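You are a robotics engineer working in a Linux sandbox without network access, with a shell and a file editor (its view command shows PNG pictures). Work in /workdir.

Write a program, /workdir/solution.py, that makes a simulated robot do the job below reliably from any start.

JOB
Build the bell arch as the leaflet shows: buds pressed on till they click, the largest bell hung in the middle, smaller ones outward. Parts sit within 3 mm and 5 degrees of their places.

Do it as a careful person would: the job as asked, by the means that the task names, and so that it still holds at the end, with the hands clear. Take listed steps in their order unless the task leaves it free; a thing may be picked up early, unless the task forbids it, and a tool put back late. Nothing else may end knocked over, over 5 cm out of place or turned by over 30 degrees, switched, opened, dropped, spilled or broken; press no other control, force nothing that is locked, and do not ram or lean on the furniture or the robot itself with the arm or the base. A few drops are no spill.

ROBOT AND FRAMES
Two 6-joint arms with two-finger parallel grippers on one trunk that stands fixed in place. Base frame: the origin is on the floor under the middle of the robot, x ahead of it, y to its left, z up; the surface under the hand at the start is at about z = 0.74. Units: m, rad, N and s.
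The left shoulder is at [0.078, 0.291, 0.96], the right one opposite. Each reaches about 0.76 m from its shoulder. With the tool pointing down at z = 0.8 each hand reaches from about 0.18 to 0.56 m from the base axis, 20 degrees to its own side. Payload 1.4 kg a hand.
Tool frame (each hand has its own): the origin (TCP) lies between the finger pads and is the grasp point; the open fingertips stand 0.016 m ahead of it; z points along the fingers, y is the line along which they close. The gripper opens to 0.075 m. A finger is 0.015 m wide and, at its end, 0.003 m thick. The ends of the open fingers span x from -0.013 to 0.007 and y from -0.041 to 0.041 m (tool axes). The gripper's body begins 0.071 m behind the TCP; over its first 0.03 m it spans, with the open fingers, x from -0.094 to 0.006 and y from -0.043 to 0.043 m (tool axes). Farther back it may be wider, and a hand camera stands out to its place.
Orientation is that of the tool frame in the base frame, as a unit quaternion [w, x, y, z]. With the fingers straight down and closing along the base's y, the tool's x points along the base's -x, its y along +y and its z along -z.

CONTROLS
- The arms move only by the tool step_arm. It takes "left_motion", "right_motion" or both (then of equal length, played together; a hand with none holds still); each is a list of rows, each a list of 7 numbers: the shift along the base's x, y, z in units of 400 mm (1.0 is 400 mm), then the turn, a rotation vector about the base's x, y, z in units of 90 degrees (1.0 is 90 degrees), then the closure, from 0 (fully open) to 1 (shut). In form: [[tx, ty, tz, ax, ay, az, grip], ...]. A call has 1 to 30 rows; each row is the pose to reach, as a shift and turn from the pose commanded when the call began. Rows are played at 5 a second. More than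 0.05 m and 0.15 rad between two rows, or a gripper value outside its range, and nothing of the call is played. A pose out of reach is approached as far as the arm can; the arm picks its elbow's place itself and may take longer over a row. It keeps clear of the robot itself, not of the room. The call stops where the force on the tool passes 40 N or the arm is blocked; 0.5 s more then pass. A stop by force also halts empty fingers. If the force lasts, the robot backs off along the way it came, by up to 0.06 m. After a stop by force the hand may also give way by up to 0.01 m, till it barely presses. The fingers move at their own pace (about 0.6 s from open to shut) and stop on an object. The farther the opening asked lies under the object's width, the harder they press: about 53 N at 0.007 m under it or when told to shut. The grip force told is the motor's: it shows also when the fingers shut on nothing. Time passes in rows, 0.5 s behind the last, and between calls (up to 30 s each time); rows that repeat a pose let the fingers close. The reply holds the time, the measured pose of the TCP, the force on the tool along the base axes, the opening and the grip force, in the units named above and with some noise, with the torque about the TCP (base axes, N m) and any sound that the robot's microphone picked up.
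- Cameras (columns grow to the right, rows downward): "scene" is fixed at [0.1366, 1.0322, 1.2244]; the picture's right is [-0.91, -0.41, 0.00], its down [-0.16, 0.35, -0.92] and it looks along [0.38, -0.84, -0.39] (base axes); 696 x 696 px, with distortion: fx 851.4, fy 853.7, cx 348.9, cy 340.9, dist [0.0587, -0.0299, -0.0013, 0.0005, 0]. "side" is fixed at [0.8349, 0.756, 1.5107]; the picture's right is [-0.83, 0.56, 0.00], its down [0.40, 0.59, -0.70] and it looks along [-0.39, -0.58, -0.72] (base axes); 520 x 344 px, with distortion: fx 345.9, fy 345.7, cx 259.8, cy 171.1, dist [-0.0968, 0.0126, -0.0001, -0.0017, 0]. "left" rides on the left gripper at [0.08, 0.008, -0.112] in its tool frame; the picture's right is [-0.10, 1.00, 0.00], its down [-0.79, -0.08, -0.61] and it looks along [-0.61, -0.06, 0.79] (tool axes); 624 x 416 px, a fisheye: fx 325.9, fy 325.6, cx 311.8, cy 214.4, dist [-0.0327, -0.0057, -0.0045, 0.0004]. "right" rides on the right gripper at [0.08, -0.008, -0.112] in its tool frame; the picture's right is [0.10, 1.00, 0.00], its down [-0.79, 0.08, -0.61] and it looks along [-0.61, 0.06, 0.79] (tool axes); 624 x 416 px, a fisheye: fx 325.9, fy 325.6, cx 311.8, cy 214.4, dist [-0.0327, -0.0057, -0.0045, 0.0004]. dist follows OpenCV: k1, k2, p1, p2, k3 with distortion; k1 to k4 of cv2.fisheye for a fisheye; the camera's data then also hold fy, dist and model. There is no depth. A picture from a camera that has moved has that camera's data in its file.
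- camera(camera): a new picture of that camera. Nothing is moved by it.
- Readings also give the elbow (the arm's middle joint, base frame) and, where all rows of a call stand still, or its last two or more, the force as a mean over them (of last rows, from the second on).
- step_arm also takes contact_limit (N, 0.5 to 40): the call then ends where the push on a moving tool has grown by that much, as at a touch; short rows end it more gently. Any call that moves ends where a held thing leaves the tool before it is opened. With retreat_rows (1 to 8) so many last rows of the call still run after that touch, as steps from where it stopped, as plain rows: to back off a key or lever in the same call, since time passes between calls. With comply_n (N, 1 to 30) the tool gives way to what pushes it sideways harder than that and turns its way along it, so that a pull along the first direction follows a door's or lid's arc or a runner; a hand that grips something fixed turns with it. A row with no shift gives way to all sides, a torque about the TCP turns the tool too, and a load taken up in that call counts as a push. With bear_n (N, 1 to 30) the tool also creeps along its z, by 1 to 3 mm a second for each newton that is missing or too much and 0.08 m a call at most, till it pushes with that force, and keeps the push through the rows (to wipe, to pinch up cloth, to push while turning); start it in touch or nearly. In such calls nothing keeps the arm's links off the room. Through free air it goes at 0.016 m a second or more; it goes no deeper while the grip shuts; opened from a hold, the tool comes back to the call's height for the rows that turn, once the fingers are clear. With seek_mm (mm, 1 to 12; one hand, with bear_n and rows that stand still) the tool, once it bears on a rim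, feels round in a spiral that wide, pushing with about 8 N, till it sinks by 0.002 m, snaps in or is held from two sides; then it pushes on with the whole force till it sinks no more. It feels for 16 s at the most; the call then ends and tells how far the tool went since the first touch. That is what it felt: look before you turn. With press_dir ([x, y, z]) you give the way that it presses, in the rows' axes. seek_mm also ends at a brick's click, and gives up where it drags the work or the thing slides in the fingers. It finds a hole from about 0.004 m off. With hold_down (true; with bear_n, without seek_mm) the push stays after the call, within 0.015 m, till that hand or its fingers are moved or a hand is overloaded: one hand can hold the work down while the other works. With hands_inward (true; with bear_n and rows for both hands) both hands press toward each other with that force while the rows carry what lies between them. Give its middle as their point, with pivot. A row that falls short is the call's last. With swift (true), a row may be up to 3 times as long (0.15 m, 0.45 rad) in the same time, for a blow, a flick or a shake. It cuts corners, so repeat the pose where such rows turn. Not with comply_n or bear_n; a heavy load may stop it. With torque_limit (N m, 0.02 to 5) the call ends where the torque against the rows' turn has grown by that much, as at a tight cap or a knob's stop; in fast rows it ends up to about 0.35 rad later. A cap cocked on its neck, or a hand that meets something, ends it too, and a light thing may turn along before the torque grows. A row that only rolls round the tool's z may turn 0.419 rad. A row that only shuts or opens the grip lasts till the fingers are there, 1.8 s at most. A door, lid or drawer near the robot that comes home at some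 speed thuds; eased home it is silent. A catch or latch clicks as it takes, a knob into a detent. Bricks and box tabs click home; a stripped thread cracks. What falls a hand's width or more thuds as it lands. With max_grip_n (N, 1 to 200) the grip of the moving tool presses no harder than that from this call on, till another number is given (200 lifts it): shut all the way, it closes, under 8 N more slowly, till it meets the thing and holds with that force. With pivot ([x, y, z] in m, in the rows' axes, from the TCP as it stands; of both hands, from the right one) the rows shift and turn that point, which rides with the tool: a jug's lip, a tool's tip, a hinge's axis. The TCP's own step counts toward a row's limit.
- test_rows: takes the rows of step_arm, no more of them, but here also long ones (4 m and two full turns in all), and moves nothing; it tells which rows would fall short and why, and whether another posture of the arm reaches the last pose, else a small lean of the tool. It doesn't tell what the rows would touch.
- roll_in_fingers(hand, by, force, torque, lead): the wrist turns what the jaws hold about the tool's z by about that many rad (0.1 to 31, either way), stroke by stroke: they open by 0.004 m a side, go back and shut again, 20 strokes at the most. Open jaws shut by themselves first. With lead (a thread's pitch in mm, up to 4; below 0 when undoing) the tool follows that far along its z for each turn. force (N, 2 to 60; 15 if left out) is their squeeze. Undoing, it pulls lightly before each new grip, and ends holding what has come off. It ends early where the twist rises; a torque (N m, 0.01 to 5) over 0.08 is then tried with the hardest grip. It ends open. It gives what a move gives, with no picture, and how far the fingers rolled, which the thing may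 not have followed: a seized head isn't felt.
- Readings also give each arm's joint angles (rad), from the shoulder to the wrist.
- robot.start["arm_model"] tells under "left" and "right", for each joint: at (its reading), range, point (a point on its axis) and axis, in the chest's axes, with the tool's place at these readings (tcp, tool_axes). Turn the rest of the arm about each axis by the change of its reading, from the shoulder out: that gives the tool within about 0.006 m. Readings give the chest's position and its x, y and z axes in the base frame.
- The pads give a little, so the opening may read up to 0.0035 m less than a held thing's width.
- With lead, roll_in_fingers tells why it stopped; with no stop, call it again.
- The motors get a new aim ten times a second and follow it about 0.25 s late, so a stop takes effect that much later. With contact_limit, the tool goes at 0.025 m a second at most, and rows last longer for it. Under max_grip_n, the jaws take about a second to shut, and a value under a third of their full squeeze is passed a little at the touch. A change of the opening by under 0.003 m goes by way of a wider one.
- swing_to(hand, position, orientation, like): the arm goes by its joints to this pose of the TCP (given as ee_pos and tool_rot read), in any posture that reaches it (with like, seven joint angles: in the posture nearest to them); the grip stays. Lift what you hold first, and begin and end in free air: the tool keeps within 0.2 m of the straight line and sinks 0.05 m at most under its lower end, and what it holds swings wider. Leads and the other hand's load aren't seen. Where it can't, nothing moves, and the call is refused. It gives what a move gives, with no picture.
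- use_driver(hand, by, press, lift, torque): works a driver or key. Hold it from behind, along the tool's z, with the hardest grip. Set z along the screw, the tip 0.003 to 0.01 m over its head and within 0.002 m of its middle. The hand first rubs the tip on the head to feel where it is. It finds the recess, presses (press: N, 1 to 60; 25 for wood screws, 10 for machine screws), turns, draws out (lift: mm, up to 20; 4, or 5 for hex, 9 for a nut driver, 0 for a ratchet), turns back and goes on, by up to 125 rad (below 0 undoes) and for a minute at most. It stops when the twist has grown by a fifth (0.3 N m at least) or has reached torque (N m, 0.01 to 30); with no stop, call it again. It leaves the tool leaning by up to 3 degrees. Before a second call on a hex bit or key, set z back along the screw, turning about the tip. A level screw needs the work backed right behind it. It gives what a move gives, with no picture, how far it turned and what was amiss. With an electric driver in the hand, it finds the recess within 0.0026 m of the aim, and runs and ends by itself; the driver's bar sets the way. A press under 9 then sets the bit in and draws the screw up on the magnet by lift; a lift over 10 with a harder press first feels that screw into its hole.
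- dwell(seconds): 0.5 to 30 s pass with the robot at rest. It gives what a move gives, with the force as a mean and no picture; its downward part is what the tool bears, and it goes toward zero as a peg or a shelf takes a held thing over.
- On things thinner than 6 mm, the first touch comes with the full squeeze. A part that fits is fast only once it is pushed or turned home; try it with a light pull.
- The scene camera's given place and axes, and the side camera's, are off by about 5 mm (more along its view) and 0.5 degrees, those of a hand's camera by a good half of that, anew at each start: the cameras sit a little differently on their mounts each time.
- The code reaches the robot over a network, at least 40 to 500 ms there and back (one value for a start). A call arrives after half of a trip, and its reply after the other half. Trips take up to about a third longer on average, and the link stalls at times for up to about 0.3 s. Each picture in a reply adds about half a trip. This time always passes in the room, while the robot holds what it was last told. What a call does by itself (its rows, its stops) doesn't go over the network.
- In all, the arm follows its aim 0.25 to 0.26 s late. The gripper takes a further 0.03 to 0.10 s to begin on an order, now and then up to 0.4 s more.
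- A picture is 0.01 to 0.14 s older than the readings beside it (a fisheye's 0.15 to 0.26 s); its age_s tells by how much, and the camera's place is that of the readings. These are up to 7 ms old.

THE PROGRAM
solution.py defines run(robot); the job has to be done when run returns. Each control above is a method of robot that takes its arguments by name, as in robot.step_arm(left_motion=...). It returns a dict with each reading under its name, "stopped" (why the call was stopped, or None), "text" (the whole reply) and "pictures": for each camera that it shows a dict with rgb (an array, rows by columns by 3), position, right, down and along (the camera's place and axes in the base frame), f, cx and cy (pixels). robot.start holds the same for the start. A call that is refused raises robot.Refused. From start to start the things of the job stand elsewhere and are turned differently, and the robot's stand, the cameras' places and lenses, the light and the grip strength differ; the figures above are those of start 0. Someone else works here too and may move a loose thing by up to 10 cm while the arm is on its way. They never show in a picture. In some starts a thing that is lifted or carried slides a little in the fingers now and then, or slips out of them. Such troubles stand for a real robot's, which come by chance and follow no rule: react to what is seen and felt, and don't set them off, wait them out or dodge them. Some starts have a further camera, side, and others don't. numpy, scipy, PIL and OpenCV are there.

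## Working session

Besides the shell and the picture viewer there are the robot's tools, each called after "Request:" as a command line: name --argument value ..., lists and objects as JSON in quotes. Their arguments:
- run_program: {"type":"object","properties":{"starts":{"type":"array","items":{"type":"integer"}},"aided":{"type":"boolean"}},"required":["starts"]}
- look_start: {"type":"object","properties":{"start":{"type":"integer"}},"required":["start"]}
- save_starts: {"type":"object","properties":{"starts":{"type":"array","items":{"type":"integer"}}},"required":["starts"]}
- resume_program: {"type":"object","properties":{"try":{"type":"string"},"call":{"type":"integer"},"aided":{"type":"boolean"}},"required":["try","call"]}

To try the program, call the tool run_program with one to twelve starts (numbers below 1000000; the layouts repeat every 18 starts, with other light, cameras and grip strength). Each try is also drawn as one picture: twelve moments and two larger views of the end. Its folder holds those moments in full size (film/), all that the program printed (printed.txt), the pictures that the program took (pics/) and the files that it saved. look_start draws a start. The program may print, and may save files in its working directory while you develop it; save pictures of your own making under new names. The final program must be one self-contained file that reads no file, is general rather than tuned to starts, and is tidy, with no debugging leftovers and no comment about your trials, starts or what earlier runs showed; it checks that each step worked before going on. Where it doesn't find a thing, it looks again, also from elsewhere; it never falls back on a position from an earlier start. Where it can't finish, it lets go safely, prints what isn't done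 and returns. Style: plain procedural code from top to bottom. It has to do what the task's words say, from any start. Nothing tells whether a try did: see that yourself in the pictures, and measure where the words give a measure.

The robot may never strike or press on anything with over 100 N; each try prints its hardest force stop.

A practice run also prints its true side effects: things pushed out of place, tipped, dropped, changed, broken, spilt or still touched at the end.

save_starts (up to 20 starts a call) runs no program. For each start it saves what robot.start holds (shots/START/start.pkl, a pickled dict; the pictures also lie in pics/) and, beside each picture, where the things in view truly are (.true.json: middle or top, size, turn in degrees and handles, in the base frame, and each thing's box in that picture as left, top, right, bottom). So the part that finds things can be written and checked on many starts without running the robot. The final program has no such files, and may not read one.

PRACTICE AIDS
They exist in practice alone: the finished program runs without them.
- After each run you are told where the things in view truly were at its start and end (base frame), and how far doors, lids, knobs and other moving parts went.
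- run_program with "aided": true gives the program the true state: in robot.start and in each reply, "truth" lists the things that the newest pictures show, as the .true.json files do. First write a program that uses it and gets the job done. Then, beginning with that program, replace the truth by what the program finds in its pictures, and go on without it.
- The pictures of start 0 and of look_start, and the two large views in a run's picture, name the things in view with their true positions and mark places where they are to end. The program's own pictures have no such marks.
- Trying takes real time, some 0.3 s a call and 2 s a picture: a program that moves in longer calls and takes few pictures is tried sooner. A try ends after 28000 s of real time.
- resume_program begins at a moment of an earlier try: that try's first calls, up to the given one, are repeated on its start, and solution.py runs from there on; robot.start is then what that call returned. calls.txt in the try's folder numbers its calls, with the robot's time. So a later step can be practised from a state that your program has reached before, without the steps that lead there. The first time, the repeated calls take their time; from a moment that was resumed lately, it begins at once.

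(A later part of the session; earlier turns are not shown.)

```bash
cd /workdir; ls; ls src dev tmp runs; wc -l src/*.py
```

```text
build.sh
dev
pics
runs
shots
solution.py
src
start0
tmp
dev:
__pycache__
an.py
an2.py
ba.py
cam.py
closeups.py
col.py
exp_close.py
exp_survey.py
grip.py
hyst.py
kin.py
lib.py
ortho.py
proxy.py
shapefit.py
surv.py
t1.py
t10.py
t11.py
t12.py
t13.py
t2.py
t3.py
t4.py
t5.py
t6.py
t7.py
t8.py
t9.py
util.py

runs:
002_start9
003_start10
003_start15
003_start9
004_start1
004_start15
004_start17
004_start5
004_start9
005_start0
005_start1
005_start2
005_start3
005_start4
005_start5
005_start6
005_start7
005_start8
006_start11
006_start12
006_start13
006_start14
006_start16
006_start17

src:
10_geometry.py
15_sizes.py
20_shapes.py
30_paths.py
40_fit.py
50_arm.py
60_look.py

tmp:
a.png
b.png
ba_003_start10.pkl
ba_003_start9.pkl
cal.pkl
close.pkl
free.pkl
layouts.txt
leaf.png
o1.txt
sheet.py
sheet0.png
sheet1.png
sheet2.png
  150 src/10_geometry.py
   20 src/15_sizes.py
  163 src/20_shapes.py
  136 src/30_paths.py
  206 src/40_fit.py
  120 src/50_arm.py
  100 src/60_look.py
  895 total
```

```bash
cd /workdir; cat src/10_geometry.py src/15_sizes.py src/20_shapes.py
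```

```text
from itertools import combinations
from types import SimpleNamespace

import cv2
import numpy as np
from scipy.spatial.transform import Rotation

HANDS = ("left", "right")
SIDE = {"left": 1.0, "right": -1.0}
UP = np.array([0.0, 0.0, 1.0])
MM = 0.001
DEG = np.pi / 180


# ---------------------------------------------------------------- frames

def turn(axis, angle):
    """Rotation matrices about the x, y or z axis (0, 1, 2) for an array of angles."""
    angle = np.asarray(angle, float)
    i, j = (axis + 1) % 3, (axis + 2) % 3
    R = np.zeros(angle.shape + (3, 3))
    R[..., axis, axis] = 1
    R[..., i, i] = R[..., j, j] = np.cos(angle)
    R[..., j, i] = np.sin(angle)
    R[..., i, j] = -np.sin(angle)
    return R


def frame(R=np.eye(3), p=(0.0, 0.0, 0.0)):
    R, p = np.asarray(R, float), np.asarray(p, float)
    T = np.zeros(np.broadcast_shapes(R.shape[:-2], p.shape[:-1]) + (4, 4))
    T[..., :3, :3], T[..., :3, 3], T[..., 3, 3] = R, p, 1
    return T


def inverse(T):
    return np.linalg.inv(T)


def apply(T, points):
    return np.asarray(points, float) @ T[:3, :3].T + T[:3, 3]


def shifted(T, by):
    T = T.copy()
    T[..., :3, 3] += by
    return T


def unit(v):
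    v = np.asarray(v, float)
    return v / (np.linalg.norm(v, axis=-1, keepdims=True) + 1e-12)


def rotation(vector):
    return Rotation.from_rotvec(vector).as_matrix()


def rotvec(R):
    return Rotation.from_matrix(R).as_rotvec()


def wrap(angle, period=2 * np.pi):
    return (angle + period / 2) % period - period / 2


def yaw_of(T):
    return np.arctan2(T[1, 0], T[0, 0])


def flat_frame(x, y, z, yaw):
    return frame(turn(2, yaw), (x, y, z))


def blend(A, B, share):
    """Poses between A and B, for an array of shares."""
    share = np.asarray(share, float)[:, None]
    R = rotation(share * rotvec(B[:3, :3] @ A[:3, :3].T)) @ A[:3, :3]
    return frame(R, A[:3, 3] + share * (B[:3, 3] - A[:3, 3]))


# ---------------------------------------------------------------- kinematics

TOOL_DOWN = np.diag([-1.0, 1.0, -1.0])
WRIST_TO_TCP = np.array([0.044, 0.0, 0.1663])
JOINT_LOW = np.array([-2.2, -1.53, 0.3, -1.53, -1.53, -2.05])
JOINT_HIGH = np.array([2.2, 2.05, 3.0, 1.53, 1.53, 2.05])


def arm_base(hand):
    return np.array([0.06, 0.3 * SIDE[hand], 0.96])


def links(hand, q):
    """Shoulder, elbow, fourth joint and wrist, the axes of the fourth link, and the tool's pose."""
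    q = np.asarray(q, float)
    A = turn(2, q[..., 0])
    shoulder = arm_base(hand) + A @ [0.02, 0, 0]
    elbow = shoulder + A @ turn(1, q[..., 1]) @ [0, 0, 0.264]
    fourth = elbow + A @ turn(1, q[..., 1] + q[..., 2] - np.pi / 2) @ [0.245, 0, 0.06]
    B = A @ turn(1, q[..., 1] + q[..., 2] + q[..., 3] - np.pi)
    wrist = fourth + B @ [0, 0, -0.074]
    R = B @ turn(0, q[..., 4]) @ turn(2, q[..., 5]) @ TOOL_DOWN
    return shoulder, elbow, fourth, wrist, B, frame(R, wrist + R @ WRIST_TO_TCP)


def tool_pose(hand, q):
    return links(hand, q)[-1]


def solve_joints(hand, T):
    """Joint angles for an array of tool poses; NaN where the arm is too short."""
    R = T[..., :3, :3]
    w = T[..., :3, 3] - R @ WRIST_TO_TCP - arm_base(hand)
    heading = np.arctan2(w[..., 1], w[..., 0])
    M = turn(2, -heading) @ R @ TOOL_DOWN
    pitch = np.arctan2(M[..., 0, 2], M[..., 2, 2])
    out = np.hypot(w[..., 0], w[..., 1]) - 0.02 + 0.074 * np.sin(pitch)
    up = w[..., 2] + 0.074 * np.cos(pitch)
    upper, fore = 0.264, np.hypot(0.245, 0.06)
    cosine = (out ** 2 + up ** 2 - upper ** 2 - fore ** 2) / (2 * upper * fore)
    bend = np.arccos(np.where(np.abs(cosine) <= 1, cosine, np.nan))
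    lean = np.arctan2(out, up) - np.arctan2(fore * np.sin(bend), upper + fore * np.cos(bend))
    elbow = bend + np.arctan2(0.06, 0.245)
    return np.stack([heading, lean, elbow, pitch + np.pi - lean - elbow,
                     np.arcsin(np.clip(-M[..., 1, 2], -1, 1)), np.arctan2(M[..., 1, 0], M[..., 1, 1])], -1)


def joint_room(q):
    """How far the tightest joint is from its end; negative where the pose is out of reach."""
    return np.nan_to_num(np.minimum(q - JOINT_LOW, JOINT_HIGH - q).min(-1), nan=-1.0)


def tool_axes(yaw, tilt, roll=0.0):
    """Tool axes: heading yaw, fingers tilted forward from straight down, then rolled about themselves."""
    return turn(2, yaw) @ turn(1, -np.asarray(tilt, float)) @ turn(2, roll) @ TOOL_DOWN


def gravity_torques(hand, q):
    """Rough torques of the arm's own weight about its joints."""
    shoulder, elbow, fourth, wrist, B, T = links(hand, q)
    side = turn(2, q[0])[:, 1]
    joints = [(shoulder, side), (elbow, side), (fourth, side), (wrist, B[:, 0])]
    masses = [(1.2, (shoulder + elbow) / 2), (1.0, (elbow + fourth) / 2), (0.45, (fourth + wrist) / 2),
              (1.1, wrist + 0.06 * T[:3, 2])]
    torques = np.zeros(6)
    for j, (point, axis) in enumerate(joints):
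        moment = sum(mass * (centre - point) for mass, centre in masses[j:])
        torques[j + 1] = 9.81 * (moment[0] * axis[1] - moment[1] * axis[0])
    return torques


# ---------------------------------------------------------------- sizes of the kit (in mm)

BELLS = {"large": (21.5, 61), "medium": (18, 55.2), "small": (15, 50), "tiny": (12, 44.9)}
BELL_SKIRT = [(1, 0), (0.912, 0.1), (0.802, 0.28), (0.72, 0.5), (0.649, 0.72), (0.508, 0.85), (0.305, 0.95)]
BELL_HEAD, BELL_NECK, RING_RADIUS, RING_WIRE = 23.6, 3.7, 9.5, 1.77
BUD_PROFILE = [(0, 0), (11, 0), (11, 11.8), (6.6, 14.8), (10.2, 21.1), (8.9, 27.7), (3.1, 35), (1, 41), (0, 41)]
POST_PROFILE = [(0, 0), (7.1, 0), (7.1, 19), (14.9, 19), (14.9, 28.4), (9.7, 32.5), (12.9, 44), (13.1, 57), (10.1, 85), (8.8, 117),
                (12.9, 122), (8.9, 127.4), (14, 136.4), (14, 144.7), (4.9, 144.7), (4.9, 177.5), (3.7, 179), (0, 179)]
POST_BAND = (19.3, 27.6)
PLINTH_STEP, PLINTH_TOP, SOCKET_X, SOCKET_RADIUS, SPAN = 13.0, (85.8, 376.0), 18.0, 7.8, 165.0
BAR, BORE_RADIUS, CREST_X = (22.0, 22.0), 5.2, (2.5, 10.0)
CREST = [(0, 63.6), (10, 58.3), (20, 54.1), (30, 47.5), (40, 41.4), (52, 43.3), (64, 42.6), (76, 41), (88, 35.1), (100, 31.6),
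         (112, 34.7), (124, 31.8), (134, 25.9)]
HOOK, HOOK_PITCH, HOOK_WIRE = [(-11, 14.5), (-29, 14.5), (-38.5, 9.3), (-48, 15)], 43.0, 2.0
TABLE_TOP, FELT_TOP = 0.74, 0.758
FELT_HALF, CUP = (154.5, 424.7), (100.3, 260.2, 40.0, 12.6, 8.1)
FINGER_OUTER = [(6.4, 0, 16), (6.4, 2.63, 16), (6.4, 7.55, -10.9), (6.4, 18.8, -38), (6.4, 25, -50), (6.4, 25, -66)]
FINGER_INNER = [(6.4, 0, 16), (-4.5, 0, 16), (-14, 0, 6), (-28.9, 0.87, -10), (-44, 1.8, -28), (-92, 2, -48), (-92, 2, -66)]


# ---------------------------------------------------------------- shapes of the parts (in mm)
# A shape lists the edges that a camera can see of it and a grid of the space that it fills.
# Long things have y along their length and x away from the viewer; turned things have z as their axis.

WOOD, BRASS, FELT, DARK, GREY, CREASE = range(6)
X_AXIS, Y_AXIS = np.eye(3)[:2]


def along(points, step=1.0):
    """Points spaced along a polyline, with its direction at each."""
    points = np.asarray(points, float)
    spots, ways = [], []
    for a, b in zip(points[:-1], points[1:]):
        count = max(int(round(np.linalg.norm(b - a) / step)), 1)
        spots.append(a + (np.arange(count)[:, None] + 0.5) / count * (b - a))
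        ways.append(np.tile(unit(b - a), (count, 1)))
    return np.vstack(spots), np.vstack(ways)


def edge(spots, ways, face_a, face_b, stuff, inner=CREASE, outward=None):
    """An edge between two faces. stuff lies inside it where it is an outline, inner where both faces show."""
    outward = np.add(face_a, face_b) if outward is None else outward
    columns = [np.broadcast_to(c, (len(spots), np.shape(c)[-1])) for c in (spots, ways, face_a, face_b, outward, [stuff, inner])]
    return {"edges": np.hstack(columns)}


def circle(radius, count):
    angle = np.arange(count) * 2 * np.pi / count
    out = np.c_[np.cos(angle), np.sin(angle), np.zeros(count)]
    return radius * out, out, np.cross(UP, out)


def lathe(profile, stuff):
    """A turned body from its (radius, height) corners."""
    profile = np.array(profile, float)
    spots, ways = along(profile, 0.8)
    normals = unit(np.diff(profile, axis=0)[:, ::-1] * [1, -1])
    pieces = [{"cones": np.c_[spots, ways[:, 1], -ways[:, 0], np.full(len(spots), stuff)],
               "fills": [lambda p, grow: (np.hypot(p[..., 0], p[..., 1]) < np.interp(p[..., 2], *profile[1:-1, ::-1].T) + grow)
                         & (np.abs(p[..., 2] - profile[[0, -1], 1].mean()) < np.ptp(profile[:, 1]) / 2 + grow)]}]
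    for (radius, height), a, b in zip(profile[1:-1], normals[:-1], normals[1:]):
        if a[0] * b[1] - a[1] * b[0] > 0:
            ring, out, way = circle(radius, int(7 * radius) + 6)
            pieces.append(edge(ring + height * UP, way, a[0] * out + a[1] * UP, b[0] * out + b[1] * UP, stuff,
                               CREASE if a @ b < 0.5 and stuff == WOOD else -1))
    return pieces


def wire(points, radius):
    spots, ways = along(points, 0.8)
    return [{"wires": np.c_[spots, ways, np.full(len(spots), radius)],
             "balls": np.c_[spots, np.full(len(spots), radius)]}]


def slab(front, back, top, bottom):
    """A wooden slab between two values of x, with a flat underside and an upper outline of (y, z) corners."""
    top = np.array(top, float)
    corners = np.vstack([[top[0, 0], bottom], top, [top[-1, 0], bottom], [top[0, 0], bottom]])
    normals = np.c_[np.zeros(len(corners) - 1), unit(np.diff(corners, axis=0)[:, ::-1] * [-1, 1])]
    pieces = [{"fills": [lambda p, grow: (np.abs(p[..., 0] - (front + back) / 2) < (back - front) / 2 + grow)
                         & (np.abs(p[..., 1] - top[[0, -1], 0].mean()) < np.ptp(top[:, 0]) / 2 + grow)
                         & (p[..., 2] > bottom - 0.6) & (p[..., 2] < np.interp(p[..., 1], *top.T) + grow)]}]
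    for k, normal in enumerate(normals):
        for x, face in ((front, -X_AXIS), (back, X_AXIS)):
            pieces.append(edge(*along([(x, *corners[k]), (x, *corners[k + 1])], 1.5), face, normal, WOOD))
        if normal @ normals[k - 1] < 0.3:
            pieces.append(edge(*along([(front, *corners[k]), (back, *corners[k])]), normal, normals[k - 1], WOOD))
    return pieces


def block(x, y, length_x, length_y, bottom, top):
    return slab(x - length_x / 2, x + length_x / 2, [(y - length_y / 2, top), (y + length_y / 2, top)], bottom)


def hole(centre, radius):
    ring, out, way = circle(radius, 48)
    return [edge(ring + centre, way, UP, UP, DARK, DARK, out)]


def build(pieces, grid=True):
    shape = {}
    for key, width, lengths in (("edges", 17, [0, 1, 2]), ("cones", 5, [0, 1]), ("wires", 7, [0, 1, 2, 6])):
        shape[key] = np.vstack([np.zeros((0, width))] + [piece[key] for piece in pieces if key in piece])
        shape[key][:, lengths] *= MM
    if grid:
        spots = np.vstack([shape["edges"][:, :3], shape["wires"][:, :3]]) / MM
        low, high = np.floor(spots.min(0)) - 4, np.ceil(spots.max(0)) + 4
        cell = 1.0 if np.prod(high - low) < 3e6 else 2.0
        cells = np.stack(np.meshgrid(*[np.arange(a, b + 1, cell, dtype=np.float32) for a, b in zip(low, high)], indexing="ij"), -1)
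        filled = np.zeros(cells.shape[:3], np.uint8)
        for level, grow in ((1, 1.5), (2, -0.9 * cell)):
            for piece in pieces:
                for fill in piece.get("fills", []):
                    filled[fill(cells, grow)] = level
                for ball in piece.get("balls", []):
                    near = tuple(slice(max(c - 4, 0), c + 5) for c in np.round((ball[:3] - low) / cell).astype(int))
                    filled[near][np.linalg.norm(cells[near] - ball[:3], axis=-1) < ball[3] + grow] = level
        shape.update(grid=filled, low=low * MM, high=high * MM, cell=cell * MM)
    return shape


def bell_pieces(radius, height):
    body = height - BELL_HEAD
    skirt = [(radius * r, body * z) for r, z in BELL_SKIRT]
    ring = circle(RING_RADIUS, 36)[0][:, [2, 0, 1]] + (height - RING_RADIUS - RING_WIRE) * UP
    return (lathe([(0, 0)] + skirt + [(BELL_NECK, body), (BELL_NECK, body + 3.5), (0, body + 3.5)], BRASS)
            + wire(np.vstack([ring, ring[:1]]), RING_WIRE))


def post_pieces():
    pieces = lathe(POST_PROFILE, WOOD)
    for height, outward in ((POST_BAND[0], -UP), (POST_BAND[1], UP)):
        ring, out, way = circle(POST_PROFILE[3][0], 80)
        pieces.append(edge(ring + height * UP, way, out, out, BRASS, BRASS, outward))
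    return pieces


def plinth_pieces():
    return (block(0, 0, 100, 390, 0, PLINTH_STEP) + block(0, 0, *PLINTH_TOP, PLINTH_STEP, 35)
            + [piece for side in (-1, 1) for piece in hole((SOCKET_X, side * SPAN, 35), SOCKET_RADIUS)])


def lintel_pieces():
    crest = [(-y, z) for y, z in CREST[::-1]] + CREST[1:]
    pieces = block(0, 0, BAR[0], 370, 0, BAR[1]) + slab(*CREST_X, crest, BAR[1])
    for side in (-1, 1):
        pieces += hole((0, side * SPAN, BAR[1]), BORE_RADIUS)
    for k in range(-3, 4):
        pieces += wire([(x, k * HOOK_PITCH, z) for x, z in HOOK], HOOK_WIRE)
    return pieces


def board_pieces():
    x, y = FELT_HALF
    corners = np.array([(-x, -y, 0), (x, -y, 0), (x, y, 0), (-x, y, 0), (-x, -y, 0)])
    spots, ways = along(corners, 2.0)
    pieces = [edge(spots, ways, UP, UP, FELT, FELT, np.cross(ways, UP))]
    for side in (-1, 1):
        pieces += block(CUP[0], side * CUP[1], CUP[2], CUP[2], 0, CUP[3]) + hole((CUP[0], side * CUP[1], CUP[3]), CUP[4])
    return pieces


def finger_pieces(side):
    """One finger, its inner face at y = 0."""
    pieces = []
    for points, outward in ((FINGER_OUTER, (0.3, 1, 0.6)), (FINGER_INNER, (0, -1, 0.3))):
        corners, outward = np.array(points) * [1, side, 1], np.array(outward) * [1, side, 1]
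        pieces += [edge(*along(corners[:-2]), X_AXIS, -X_AXIS, GREY, GREY, outward), edge(*along(corners[-3:]), UP, UP, -1, -1)]
    heights, thick = np.array(FINGER_OUTER)[:0:-1, [2, 1]].T
    depths, back = np.array(FINGER_INNER)[:0:-1, [2, 0]].T
    pieces.append({"fills": [lambda p, grow: (side * p[..., 1] > -grow) & (side * p[..., 1] < np.interp(p[..., 2], heights, thick) + grow)
                             & (p[..., 0] < 6.4 + grow) & (p[..., 0] > np.interp(p[..., 2], depths, back) - grow) & (p[..., 2] < 16 + grow)]})
    return pieces


def make_shapes():
    shapes = {kind: build(bell_pieces(*size)) for kind, size in BELLS.items()}
    shapes.update(post=build(post_pieces()), bud=build(lathe(BUD_PROFILE, BRASS)), plinth=build(plinth_pieces()),
                  lintel=build(lintel_pieces()), board=build(board_pieces()),
                  finger_a=build(finger_pieces(1)), finger_b=build(finger_pieces(-1)))
    return shapes
```

```bash
cd /workdir; cat src/30_paths.py src/40_fit.py
```

```text
# ---------------------------------------------------------------- clearance and paths

def finger_balls():
    rows = [(13, (-2, 4), 3), (6, (-8, 3), 3.5), (-2, (-14, -5, 3), 4), (-15, (-27, -14, 0), 6),
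            (-30, (-45, -30, -15, -2), 9), (-50, (-84, -65, -45, -25, -6), 12)]
    return np.array([(x, r, z, r) for z, xs, r in rows for x in xs]) * MM


FINGER_BALLS = finger_balls()
HAND_BALLS = np.array([(x, y, -82, 18) for x in (-79, -45, -10) for y in (-27, 0, 27)]
                      + [(-44, 0, z, 33) for z in (-110, -140, -170, -200)]
                      + [(x, 0, -120, 9) for x in (0, 15, 30, 45, 60)] + [(88, 0, -120, 21)]) * MM


def arm_balls(hand, q, opening, load=None):
    """Balls (x, y, z, radius) that cover the arm, for an array of postures. load: balls in the tool frame."""
    shoulder, elbow, fourth, wrist, B, T = links(hand, q)
    finger = FINGER_BALLS + [0, opening / 2, 0, 0]
    local = np.vstack([finger, finger * [1, -1, 1, 1], HAND_BALLS] + ([] if load is None else [load]))
    centres = [local[:, :3] @ T[:, :3, :3].transpose(0, 2, 1) + T[:, None, :3, 3]]
    radii = [local[:, 3]]
    for a, b, shares, radius in ((shoulder, elbow, (0.6, 0.8, 1.0), 0.045), (elbow, fourth, (0.25, 0.5, 0.75, 1.0), 0.04),
                                 (wrist, wrist + B[:, :, 0], (0.07,), 0.043)):
        centres.append(a[:, None] + np.array(shares)[:, None] * (b - a)[:, None])
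        radii.append(np.full(len(shares), radius))
    return np.concatenate(centres, 1), np.concatenate(radii)


def solid(T, centre, half, radius=0.0):
    """A box with rounded edges, given in the frame T."""
    return T[:3, :3], apply(T, centre), np.asarray(half, float), radius


def gaps(centres, radii, solids):
    """The least distance between any ball and any solid, for each posture."""
    least = np.full(len(centres), 0.2)
    if not len(centres):
        return least
    low, high = centres.min((0, 1)) - 0.1, centres.max((0, 1)) + 0.1
    for R, centre, half, radius in solids:
        reach = np.abs(R) @ half + radius
        if np.any(centre + reach < low) or np.any(centre - reach > high):
            continue
        out = np.abs((centres - centre) @ R) - half
        distance = np.linalg.norm(np.maximum(out, 0), axis=-1) + np.minimum(out.max(-1), 0)
        least = np.minimum(least, (distance - radii).min(1) - radius)
    return least


def clearance(hand, q, solids, opening, load=None):
    """Room round the arm for an array of postures; -1 where a posture cannot be taken."""
    q = np.atleast_2d(q)
    room = np.full(len(q), -1.0)
    valid = joint_room(q) >= 0
    room[valid] = gaps(*arm_balls(hand, q[valid], opening, load), solids)
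    return room


def fixed_solids(hand):
    """The table, the robot's own stand, and the foot of this arm."""
    base = frame()
    return [solid(base, (0.6, 0, 0.69), (0.6, 1.5, 0.05)), solid(base, (0, 0, 0.835), (0.162, 0.48, 0.03)),
            solid(base, (-0.07, 0, 1.2), (0, 0, 0.4), 0.05),
            solid(base, arm_base(hand) + [0, 0, -0.04], (0, 0, 0.04), 0.05)]


def joint_line(a, b, step=0.03):
    count = int(np.ceil(np.abs((b - a) * [1.5, 1.5, 1.3, 0.9, 0.8, 0.5]).max() / step)) + 1
    return np.linspace(a, b, max(count, 2))


def plan_path(hand, start, goal, solids, opening, load=None, margin=0.025):
    """Corner postures of a clear way from start to goal, or None. Near its ends it may pass as close as they lie."""
    ends = np.array([start, goal])
    end_room = np.minimum(gaps(*arm_balls(hand, ends, opening, load), solids) - 0.002, margin)
    end_tcp = tool_pose(hand, ends)[:, :3, 3]

    def free(a, b):
        q = joint_line(a, b)
        away = np.linalg.norm(tool_pose(hand, q)[:, None, :3, 3] - end_tcp, axis=-1)
        need = np.minimum((end_room + 0.25 * away).min(1), margin)
        return np.all(gaps(*arm_balls(hand, q, opening, load), solids) >= need)

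    def raised(q):
        T = tool_pose(hand, q)
        inward = unit((arm_base(hand) - T[:3, 3]) * [1, 1, 0])
        shifts = [h * UP + back * inward for h in (0.06, 0.12, 0.2) for back in (0.0, 0.07)]
        options = solve_joints(hand, np.array([shifted(T, s) for s in shifts]))
        return [q] + [o for o in options if joint_room(o) > 0 and free(q, o)]

    if free(start, goal):
        return [start, goal]
    pairs = sorted(((a, b) for bs in [raised(goal)] for a in raised(start) for b in bs),
                   key=lambda ab: np.abs(ab[0] - start).sum() + np.abs(ab[0] - ab[1]).sum() + np.abs(ab[1] - goal).sum())
    for a, b in pairs:
        if free(a, b):
            return [start, a, b, goal]
    rng = np.random.default_rng(0)
    trees = [[[start]] + [[start, a] for a, _ in pairs[-1:]], [[goal]] + [[goal, b] for _, b in pairs[-1:]]]
    low, high = [-1.4, -0.7, 0.7, 0.0, -0.9, -1.9], [1.4, 0.9, 2.1, 1.5, 0.9, 1.9]
    for attempt in range(500):
        grow, other = trees[attempt % 2], trees[1 - attempt % 2]
        aim = rng.uniform(low, high)
        branch = min(grow, key=lambda way: np.linalg.norm(way[-1] - aim))
        aim = branch[-1] + (aim - branch[-1]) * rng.uniform(0.1, 0.6)
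        if not free(branch[-1], aim):
            continue
        grow.append(branch + [aim])
        meet = min(other, key=lambda way: np.linalg.norm(way[-1] - aim))
        if free(aim, meet[-1]):
            way = (grow[-1] + meet[::-1])[::1 - 2 * (attempt % 2)]
            short = [0]
            while short[-1] < len(way) - 1:
                short.append(next(k for k in range(len(way) - 1, short[-1], -1)
                                  if k == short[-1] + 1 or free(way[short[-1]], way[k])))
            return [way[k] for k in short]
    return None


def timed(hand, corners, speed=1.0):
    """One posture for each row along the corners, slower at every corner."""
    rows = []
    for a, b in zip(corners[:-1], corners[1:]):
        if np.abs(b - a).max() < 1e-6:
            continue
        q = joint_line(a, b)
        T = tool_pose(hand, q)
        shift = np.linalg.norm(np.diff(T[:, :3, 3], axis=0), axis=1)
        swing = np.linalg.norm(rotvec(T[1:, :3, :3] @ T[:-1, :3, :3].transpose(0, 2, 1)), axis=1)
        length = np.r_[0, np.cumsum(np.maximum(np.maximum(shift / 0.042, swing / 0.135), np.abs(q[1] - q[0]).max() / 0.16))]
        steps = np.r_[0.5, np.ones(max(int(np.ceil(length[-1] / speed - 1)), 0)), 0.5]
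        share = np.interp(np.cumsum(steps) / steps.sum() * length[-1], length, np.linspace(0, 1, len(q)))
        rows += list(a + share[:, None] * (b - a))
    return rows


# ---------------------------------------------------------------- pictures and fitting shapes to them

def project(lens, points):
    """Pixels of points given in a camera's own frame."""
    x, y, z = np.moveaxis(points, -1, 0)
    k = lens["dist"]
    if lens["model"] == "fisheye":
        radius = np.hypot(x, y) + 1e-12
        angle = np.minimum(np.arctan2(radius, z), 1.4)
        scale = angle * np.polyval([k[3], k[2], k[1], k[0], 1], angle ** 2) / radius
        u, v = scale * x, scale * y
    else:
        z = np.maximum(z, np.hypot(x, y) + 1e-9)
        x, y = x / z, y / z
        square = x * x + y * y
        scale = np.polyval([k[4], k[1], k[0], 1], square)
        u = x * scale + 2 * k[2] * x * y + k[3] * (square + 2 * x * x)
        v = y * scale + k[2] * (square + 2 * y * y) + 2 * k[3] * x * y
    return np.stack([lens["f"] * u + lens["cx"], lens["fy"] * v + lens["cy"]], -1)


def camera_pose(picture):
    u, _, v = np.linalg.svd(np.array([picture["right"], picture["down"], picture["along"]]).T)
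    return frame(u @ v, picture["position"])


def sigmoid(x):
    return 0.5 + 0.5 * np.tanh(x / 2)


def make_view(picture, cast=(1.0, 1.0, 1.0)):
    """A picture with maps of how much each pixel looks like brass, felt and wood."""
    rgb = picture["rgb"].astype(np.float32) / np.float32(cast)
    logs = np.log(cv2.GaussianBlur(rgb, (0, 0), 0.9) + 4)
    red, yellow = logs[..., 0] - logs[..., 1], logs[..., 1] - logs[..., 2]
    brass = sigmoid((yellow - 1.1 * red - 0.16) / 0.05) * sigmoid((yellow - 0.2) / 0.05)
    felt = sigmoid((-0.02 - red - yellow) / 0.04)
    wood = sigmoid((red - 0.07) / 0.03) * (1 - brass)
    rows, columns = np.indices(red.shape)
    usable = np.zeros(red.shape, bool)
    usable[3:-3, 3:-3] = True
    if picture["model"] == "fisheye":
        usable &= (np.hypot(columns - picture["cx"], rows - picture["cy"]) < 0.97 * picture["f"]) & (rows < picture["cy"] + 0.28 * picture["f"])
    return {"lens": {key: picture[key] for key in ("f", "fy", "cx", "cy", "dist", "model")}, "T": camera_pose(picture),
            "rgb": cv2.GaussianBlur(rgb, (0, 0), 0.5), "stuff": np.dstack([wood, brass, felt]), "usable": usable}


def pick(image, pixels):
    u, v = np.moveaxis(np.round(pixels).astype(int), -1, 0)
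    return image[np.clip(v, 0, image.shape[0] - 1), np.clip(u, 0, image.shape[1] - 1)]


def in_picture(view, pixels):
    return pick(view["usable"], pixels)


def pixels_of(view, points):
    return project(view["lens"], apply(inverse(view["T"]), points))


def sample(image, pixels):
    pixels = pixels.astype(np.float32)
    return cv2.remap(image, pixels[..., 0], pixels[..., 1], cv2.INTER_LINEAR, borderMode=cv2.BORDER_REPLICATE)


def outline(shape, eye):
    """Edge points of a shape as seen from eye, their outward normals and what lies inside them."""
    edges = shape["edges"]
    ray = edges[:, :3] - eye
    front_a, front_b = (ray * edges[:, 6:9]).sum(1) < 0, (ray * edges[:, 9:12]).sum(1) < 0
    stuff = np.where(front_a != front_b, edges[:, 15], np.where(front_a, edges[:, 16], -1))
    edges, ray = edges[stuff >= 0], ray[stuff >= 0]
    normal = unit(np.cross(edges[:, 3:6], ray))
    parts = [(edges[:, :3], normal * np.sign((normal * edges[:, 12:15]).sum(1, keepdims=True) + 1e-12), stuff[stuff >= 0])]
    radius, height, out, up, stuff = shape["cones"].T
    cosine = (out * radius + up * (height - eye[2])) / (out * np.hypot(eye[0], eye[1]) + 1e-12)
    seen = np.abs(cosine) < 1
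    wires = shape["wires"]
    across = np.cross(wires[:, 3:6], unit(wires[:, :3] - eye))
    broad = np.linalg.norm(across, axis=1) > 0.35
    for side in (-1, 1):
        angle = np.arctan2(eye[1], eye[0]) + side * np.arccos(cosine[seen])
        way = np.c_[np.cos(angle), np.sin(angle)]
        parts.append((np.c_[way * radius[seen, None], height[seen]], np.c_[way * out[seen, None], up[seen]], stuff[seen]))
        normal = side * unit(across[broad])
        parts.append((wires[broad, :3] + normal * wires[broad, 6:], normal, np.full(len(normal), BRASS)))
    points, normals, stuff = (np.concatenate(column) for column in zip(*parts))
    return points, normals, stuff.astype(int)


def hidden(points, shape, T, level):
    """Which points (camera frame) lie behind a shape at T: behind its core for level 2, or near it for level 1."""
    back = inverse(T)
    start = apply(back, points)
    length = np.linalg.norm(points, axis=1)
    way = (back[:3, 3] - start) / length[:, None] + 1e-9
    a, b = (shape["low"] - start) / way, (shape["high"] - start) / way
    enter, leave = np.maximum(np.minimum(a, b).max(1), 0.003 if level == 1 else 0.0015), np.minimum(np.maximum(a, b).min(1), length)
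    result = leave > enter
    if result.any():
        steps = enter[result, None] + (leave - enter)[result, None] * np.linspace(0, 1, 40) ** 1.3
        cells = np.round((start[result, None] + steps[..., None] * way[result, None] - shape["low"]) / shape["cell"]).astype(int)
        result[result] = shape["grid"][tuple(np.moveaxis(np.clip(cells, 0, np.array(shape["grid"].shape) - 1), -1, 0))].max(1) >= level
    return result


def visible_outline(view, shape, T, screens, spacing=3.0):
    """Evenly spaced outline points of a shape at T (camera frame) that the picture shows."""
    points, normals, stuff = outline(shape, inverse(T)[:3, 3])
    points, normals = apply(T, points), normals @ T[:3, :3].T
    pixels = project(view["lens"], points)
    keep = np.flatnonzero(in_picture(view, pixels) & (points[:, 2] > 0.02))
    if "grid" in shape:
        keep = keep[~hidden(points[keep], shape, T, 2)]
    cell = np.c_[pixels[keep] // spacing, normals[keep, :2] > 0] @ [1, 1e3, 1e6, 2e6]
    keep = keep[np.sort(np.unique(cell, return_index=True)[1])]
    for other, place in screens:
        keep = keep[~hidden(points[keep], other, place, 1)]
    return points[keep], normals[keep], stuff[keep], pixels[keep]


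def measure(view, shape, T, screens, reach, spacing=3.0):
    """Search the picture across each outline point, up to reach pixels, for edges of the right kind."""
    points, normals, stuff, pixels = visible_outline(view, shape, T, screens, spacing)
    if len(points) < 4:
        return None
    way = unit(project(view["lens"], points + 1e-5 * np.cross(normals, unit(points))) - pixels)
    across = way[:, ::-1] * [1, -1]
    gain = ((project(view["lens"], points + 1e-5 * normals) - pixels) * across).sum(1, keepdims=True) / 1e-5
    across, gain = across * np.sign(gain), np.abs(gain)
    steps = np.arange(-int(reach) - 3, int(reach) + 4)
    line = pixels[:, None] + steps[:, None] * across[:, None]
    rgb = sum(sample(view["rgb"], line + shift * way[:, None]) for shift in (-1.2, 0, 1.2)) / 3
    change = rgb[:, 3:-1] - rgb[:, 1:-3]
    mean = cv2.blur(rgb, (7, 1))[:, 2:-2] + 10
    level = np.linalg.norm(mean, axis=-1)
    light = (change * mean).sum(-1) / level ** 2
    hue = np.linalg.norm(change - light[..., None] * mean, axis=-1) / level
    contrast = np.hypot(light, 2.5 * hue)
    kinds = sample(view["stuff"], line)
    inside, outside = np.maximum(kinds[:, :-4], kinds[:, 1:-3]), kinds[:, 4:]
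    gates = [inside[..., WOOD] * (1 - 0.3 * outside[..., WOOD]), inside[..., BRASS] * (1 - 0.8 * outside[..., BRASS]),
             inside[..., FELT] * (1 - outside[..., FELT]), light > 0,
             (1 - kinds[:, :-4, BRASS]) * np.where(light > 0, 1, 0.5), 0.6 * inside[..., WOOD] * outside[..., WOOD]]
    gate = np.stack(gates)[stuff, np.arange(len(stuff))]
    before, here, after = ((contrast * level)[:, k:k + len(steps) - 6] for k in range(3))
    strength = (here >= before) * (here > after) * (contrast ** 2 / (contrast ** 2 + 0.12 ** 2) * (0.1 + 0.9 * gate))[:, 1:-1]
    strength *= in_picture(view, line[:, 3:-3])
    offset = steps[3:-3] + 0.5 * (before - after) / np.minimum(before - 2 * here + after, -1e-6)
    best = np.argsort(-strength, axis=1)[:, :5]
    return {"offset": np.take_along_axis(offset, best, 1), "strength": np.take_along_axis(strength, best, 1), "stuff": stuff,
            "slope": gain * np.c_[normals, np.cross(points, normals)], "pixels": pixels, "across": across, "points": points}


def support(found, shift, width):
    """How well the edges that were found agree with the outline shifted by so many pixels."""
    return found["strength"] * np.exp(-0.5 * np.minimum(((found["offset"] - shift[..., None]) / width) ** 2, 60))


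def fit(targets, place, spread, start=None, reaches=(10, 4, 2), guesses=0, spacing=3.0):
    """Find the numbers x for which the shapes, at place(x) in their cameras' frames, lie on the pictures' edges.

    targets lists (view, shape, screens), and spread says how far from zero each number is expected to lie.
    Returns x, the share of the outline that was matched, the number of outline points and x's uncertainty.
    """
    spread = np.asarray(spread, float)
    x = np.zeros(len(spread)) if start is None else np.array(start, float)
    result = {"x": x, "match": 0.0, "count": 0, "doubt": spread}
    for stage, reach in enumerate(reaches):
        poses = np.array(place(x))
        moves = np.array([place(x + step) for step in np.diag(spread * 1e-3)]) @ inverse(poses)
        twists = np.concatenate([moves[..., :3, 3], moves[..., [2, 0, 1], [1, 2, 0]]], -1) * 1e3
        seen = [(k, measure(view, shape, poses[k], screens, reach, spacing)) for k, (view, shape, screens) in enumerate(targets)]
        seen = [(k, m) for k, m in seen if m is not None]
        if not seen:
            return dict(result, match=0.0, count=0)
        slope = np.vstack([m["slope"] @ twists[:, k].T for k, m in seen])
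        found = {key: np.concatenate([m[key] for _, m in seen]) for key in ("offset", "strength", "stuff")}
        here, step, width = x / spread, np.zeros(len(x)), max(reach / 2.5, 0.8)
        if guesses and stage == 0:
            trials = np.random.default_rng(0).normal(size=(guesses, len(x)))
            trials *= np.minimum(1, 0.6 * reach / np.sqrt(((trials @ slope.T) ** 2).mean(1) + 1e-9))[:, None]
            trials[0] = 0
            width = max(reach / 5, 1.0)
            merit = np.log(0.1 + support(found, trials @ slope.T, width).sum(-1)).sum(1) - 0.5 * ((here + trials) ** 2).sum(1)
            step = trials[np.argmax(merit)]
        for width in np.geomspace(width, max(reach / 6, 0.7), 8):
            weights = support(found, slope @ step, width)
            total = weights.sum(1)
            trust = total / (total + 0.15) / (0.5 + 0.5 * width ** 2)
            aim = (weights * found["offset"]).sum(1) / (total + 1e-30)
            stiffness = slope.T @ (trust[:, None] * slope) + np.eye(len(x))
            step = np.linalg.solve(stiffness, slope.T @ (trust * aim) - here)
        x = x + step * spread
        matched = support(found, slope @ step, 1.0).max(1)[found["stuff"] != CREASE]
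        result = {"x": x, "match": float(matched.mean()) if len(matched) else 0.0, "count": len(matched),
                  "doubt": spread * np.sqrt(np.diag(np.linalg.inv(stiffness)))}
    return result


def nudged(T, x, pivot=(0.0, 0.0, 0.0)):
    """T shifted by x[:3] and turned by x[3:6] about its own point pivot, along the axes that T is given in."""
    R, centre = rotation(x[3:6]), apply(T, pivot)
    return frame(R @ T[:3, :3], centre + x[:3] + R @ (T[:3, 3] - centre))
```

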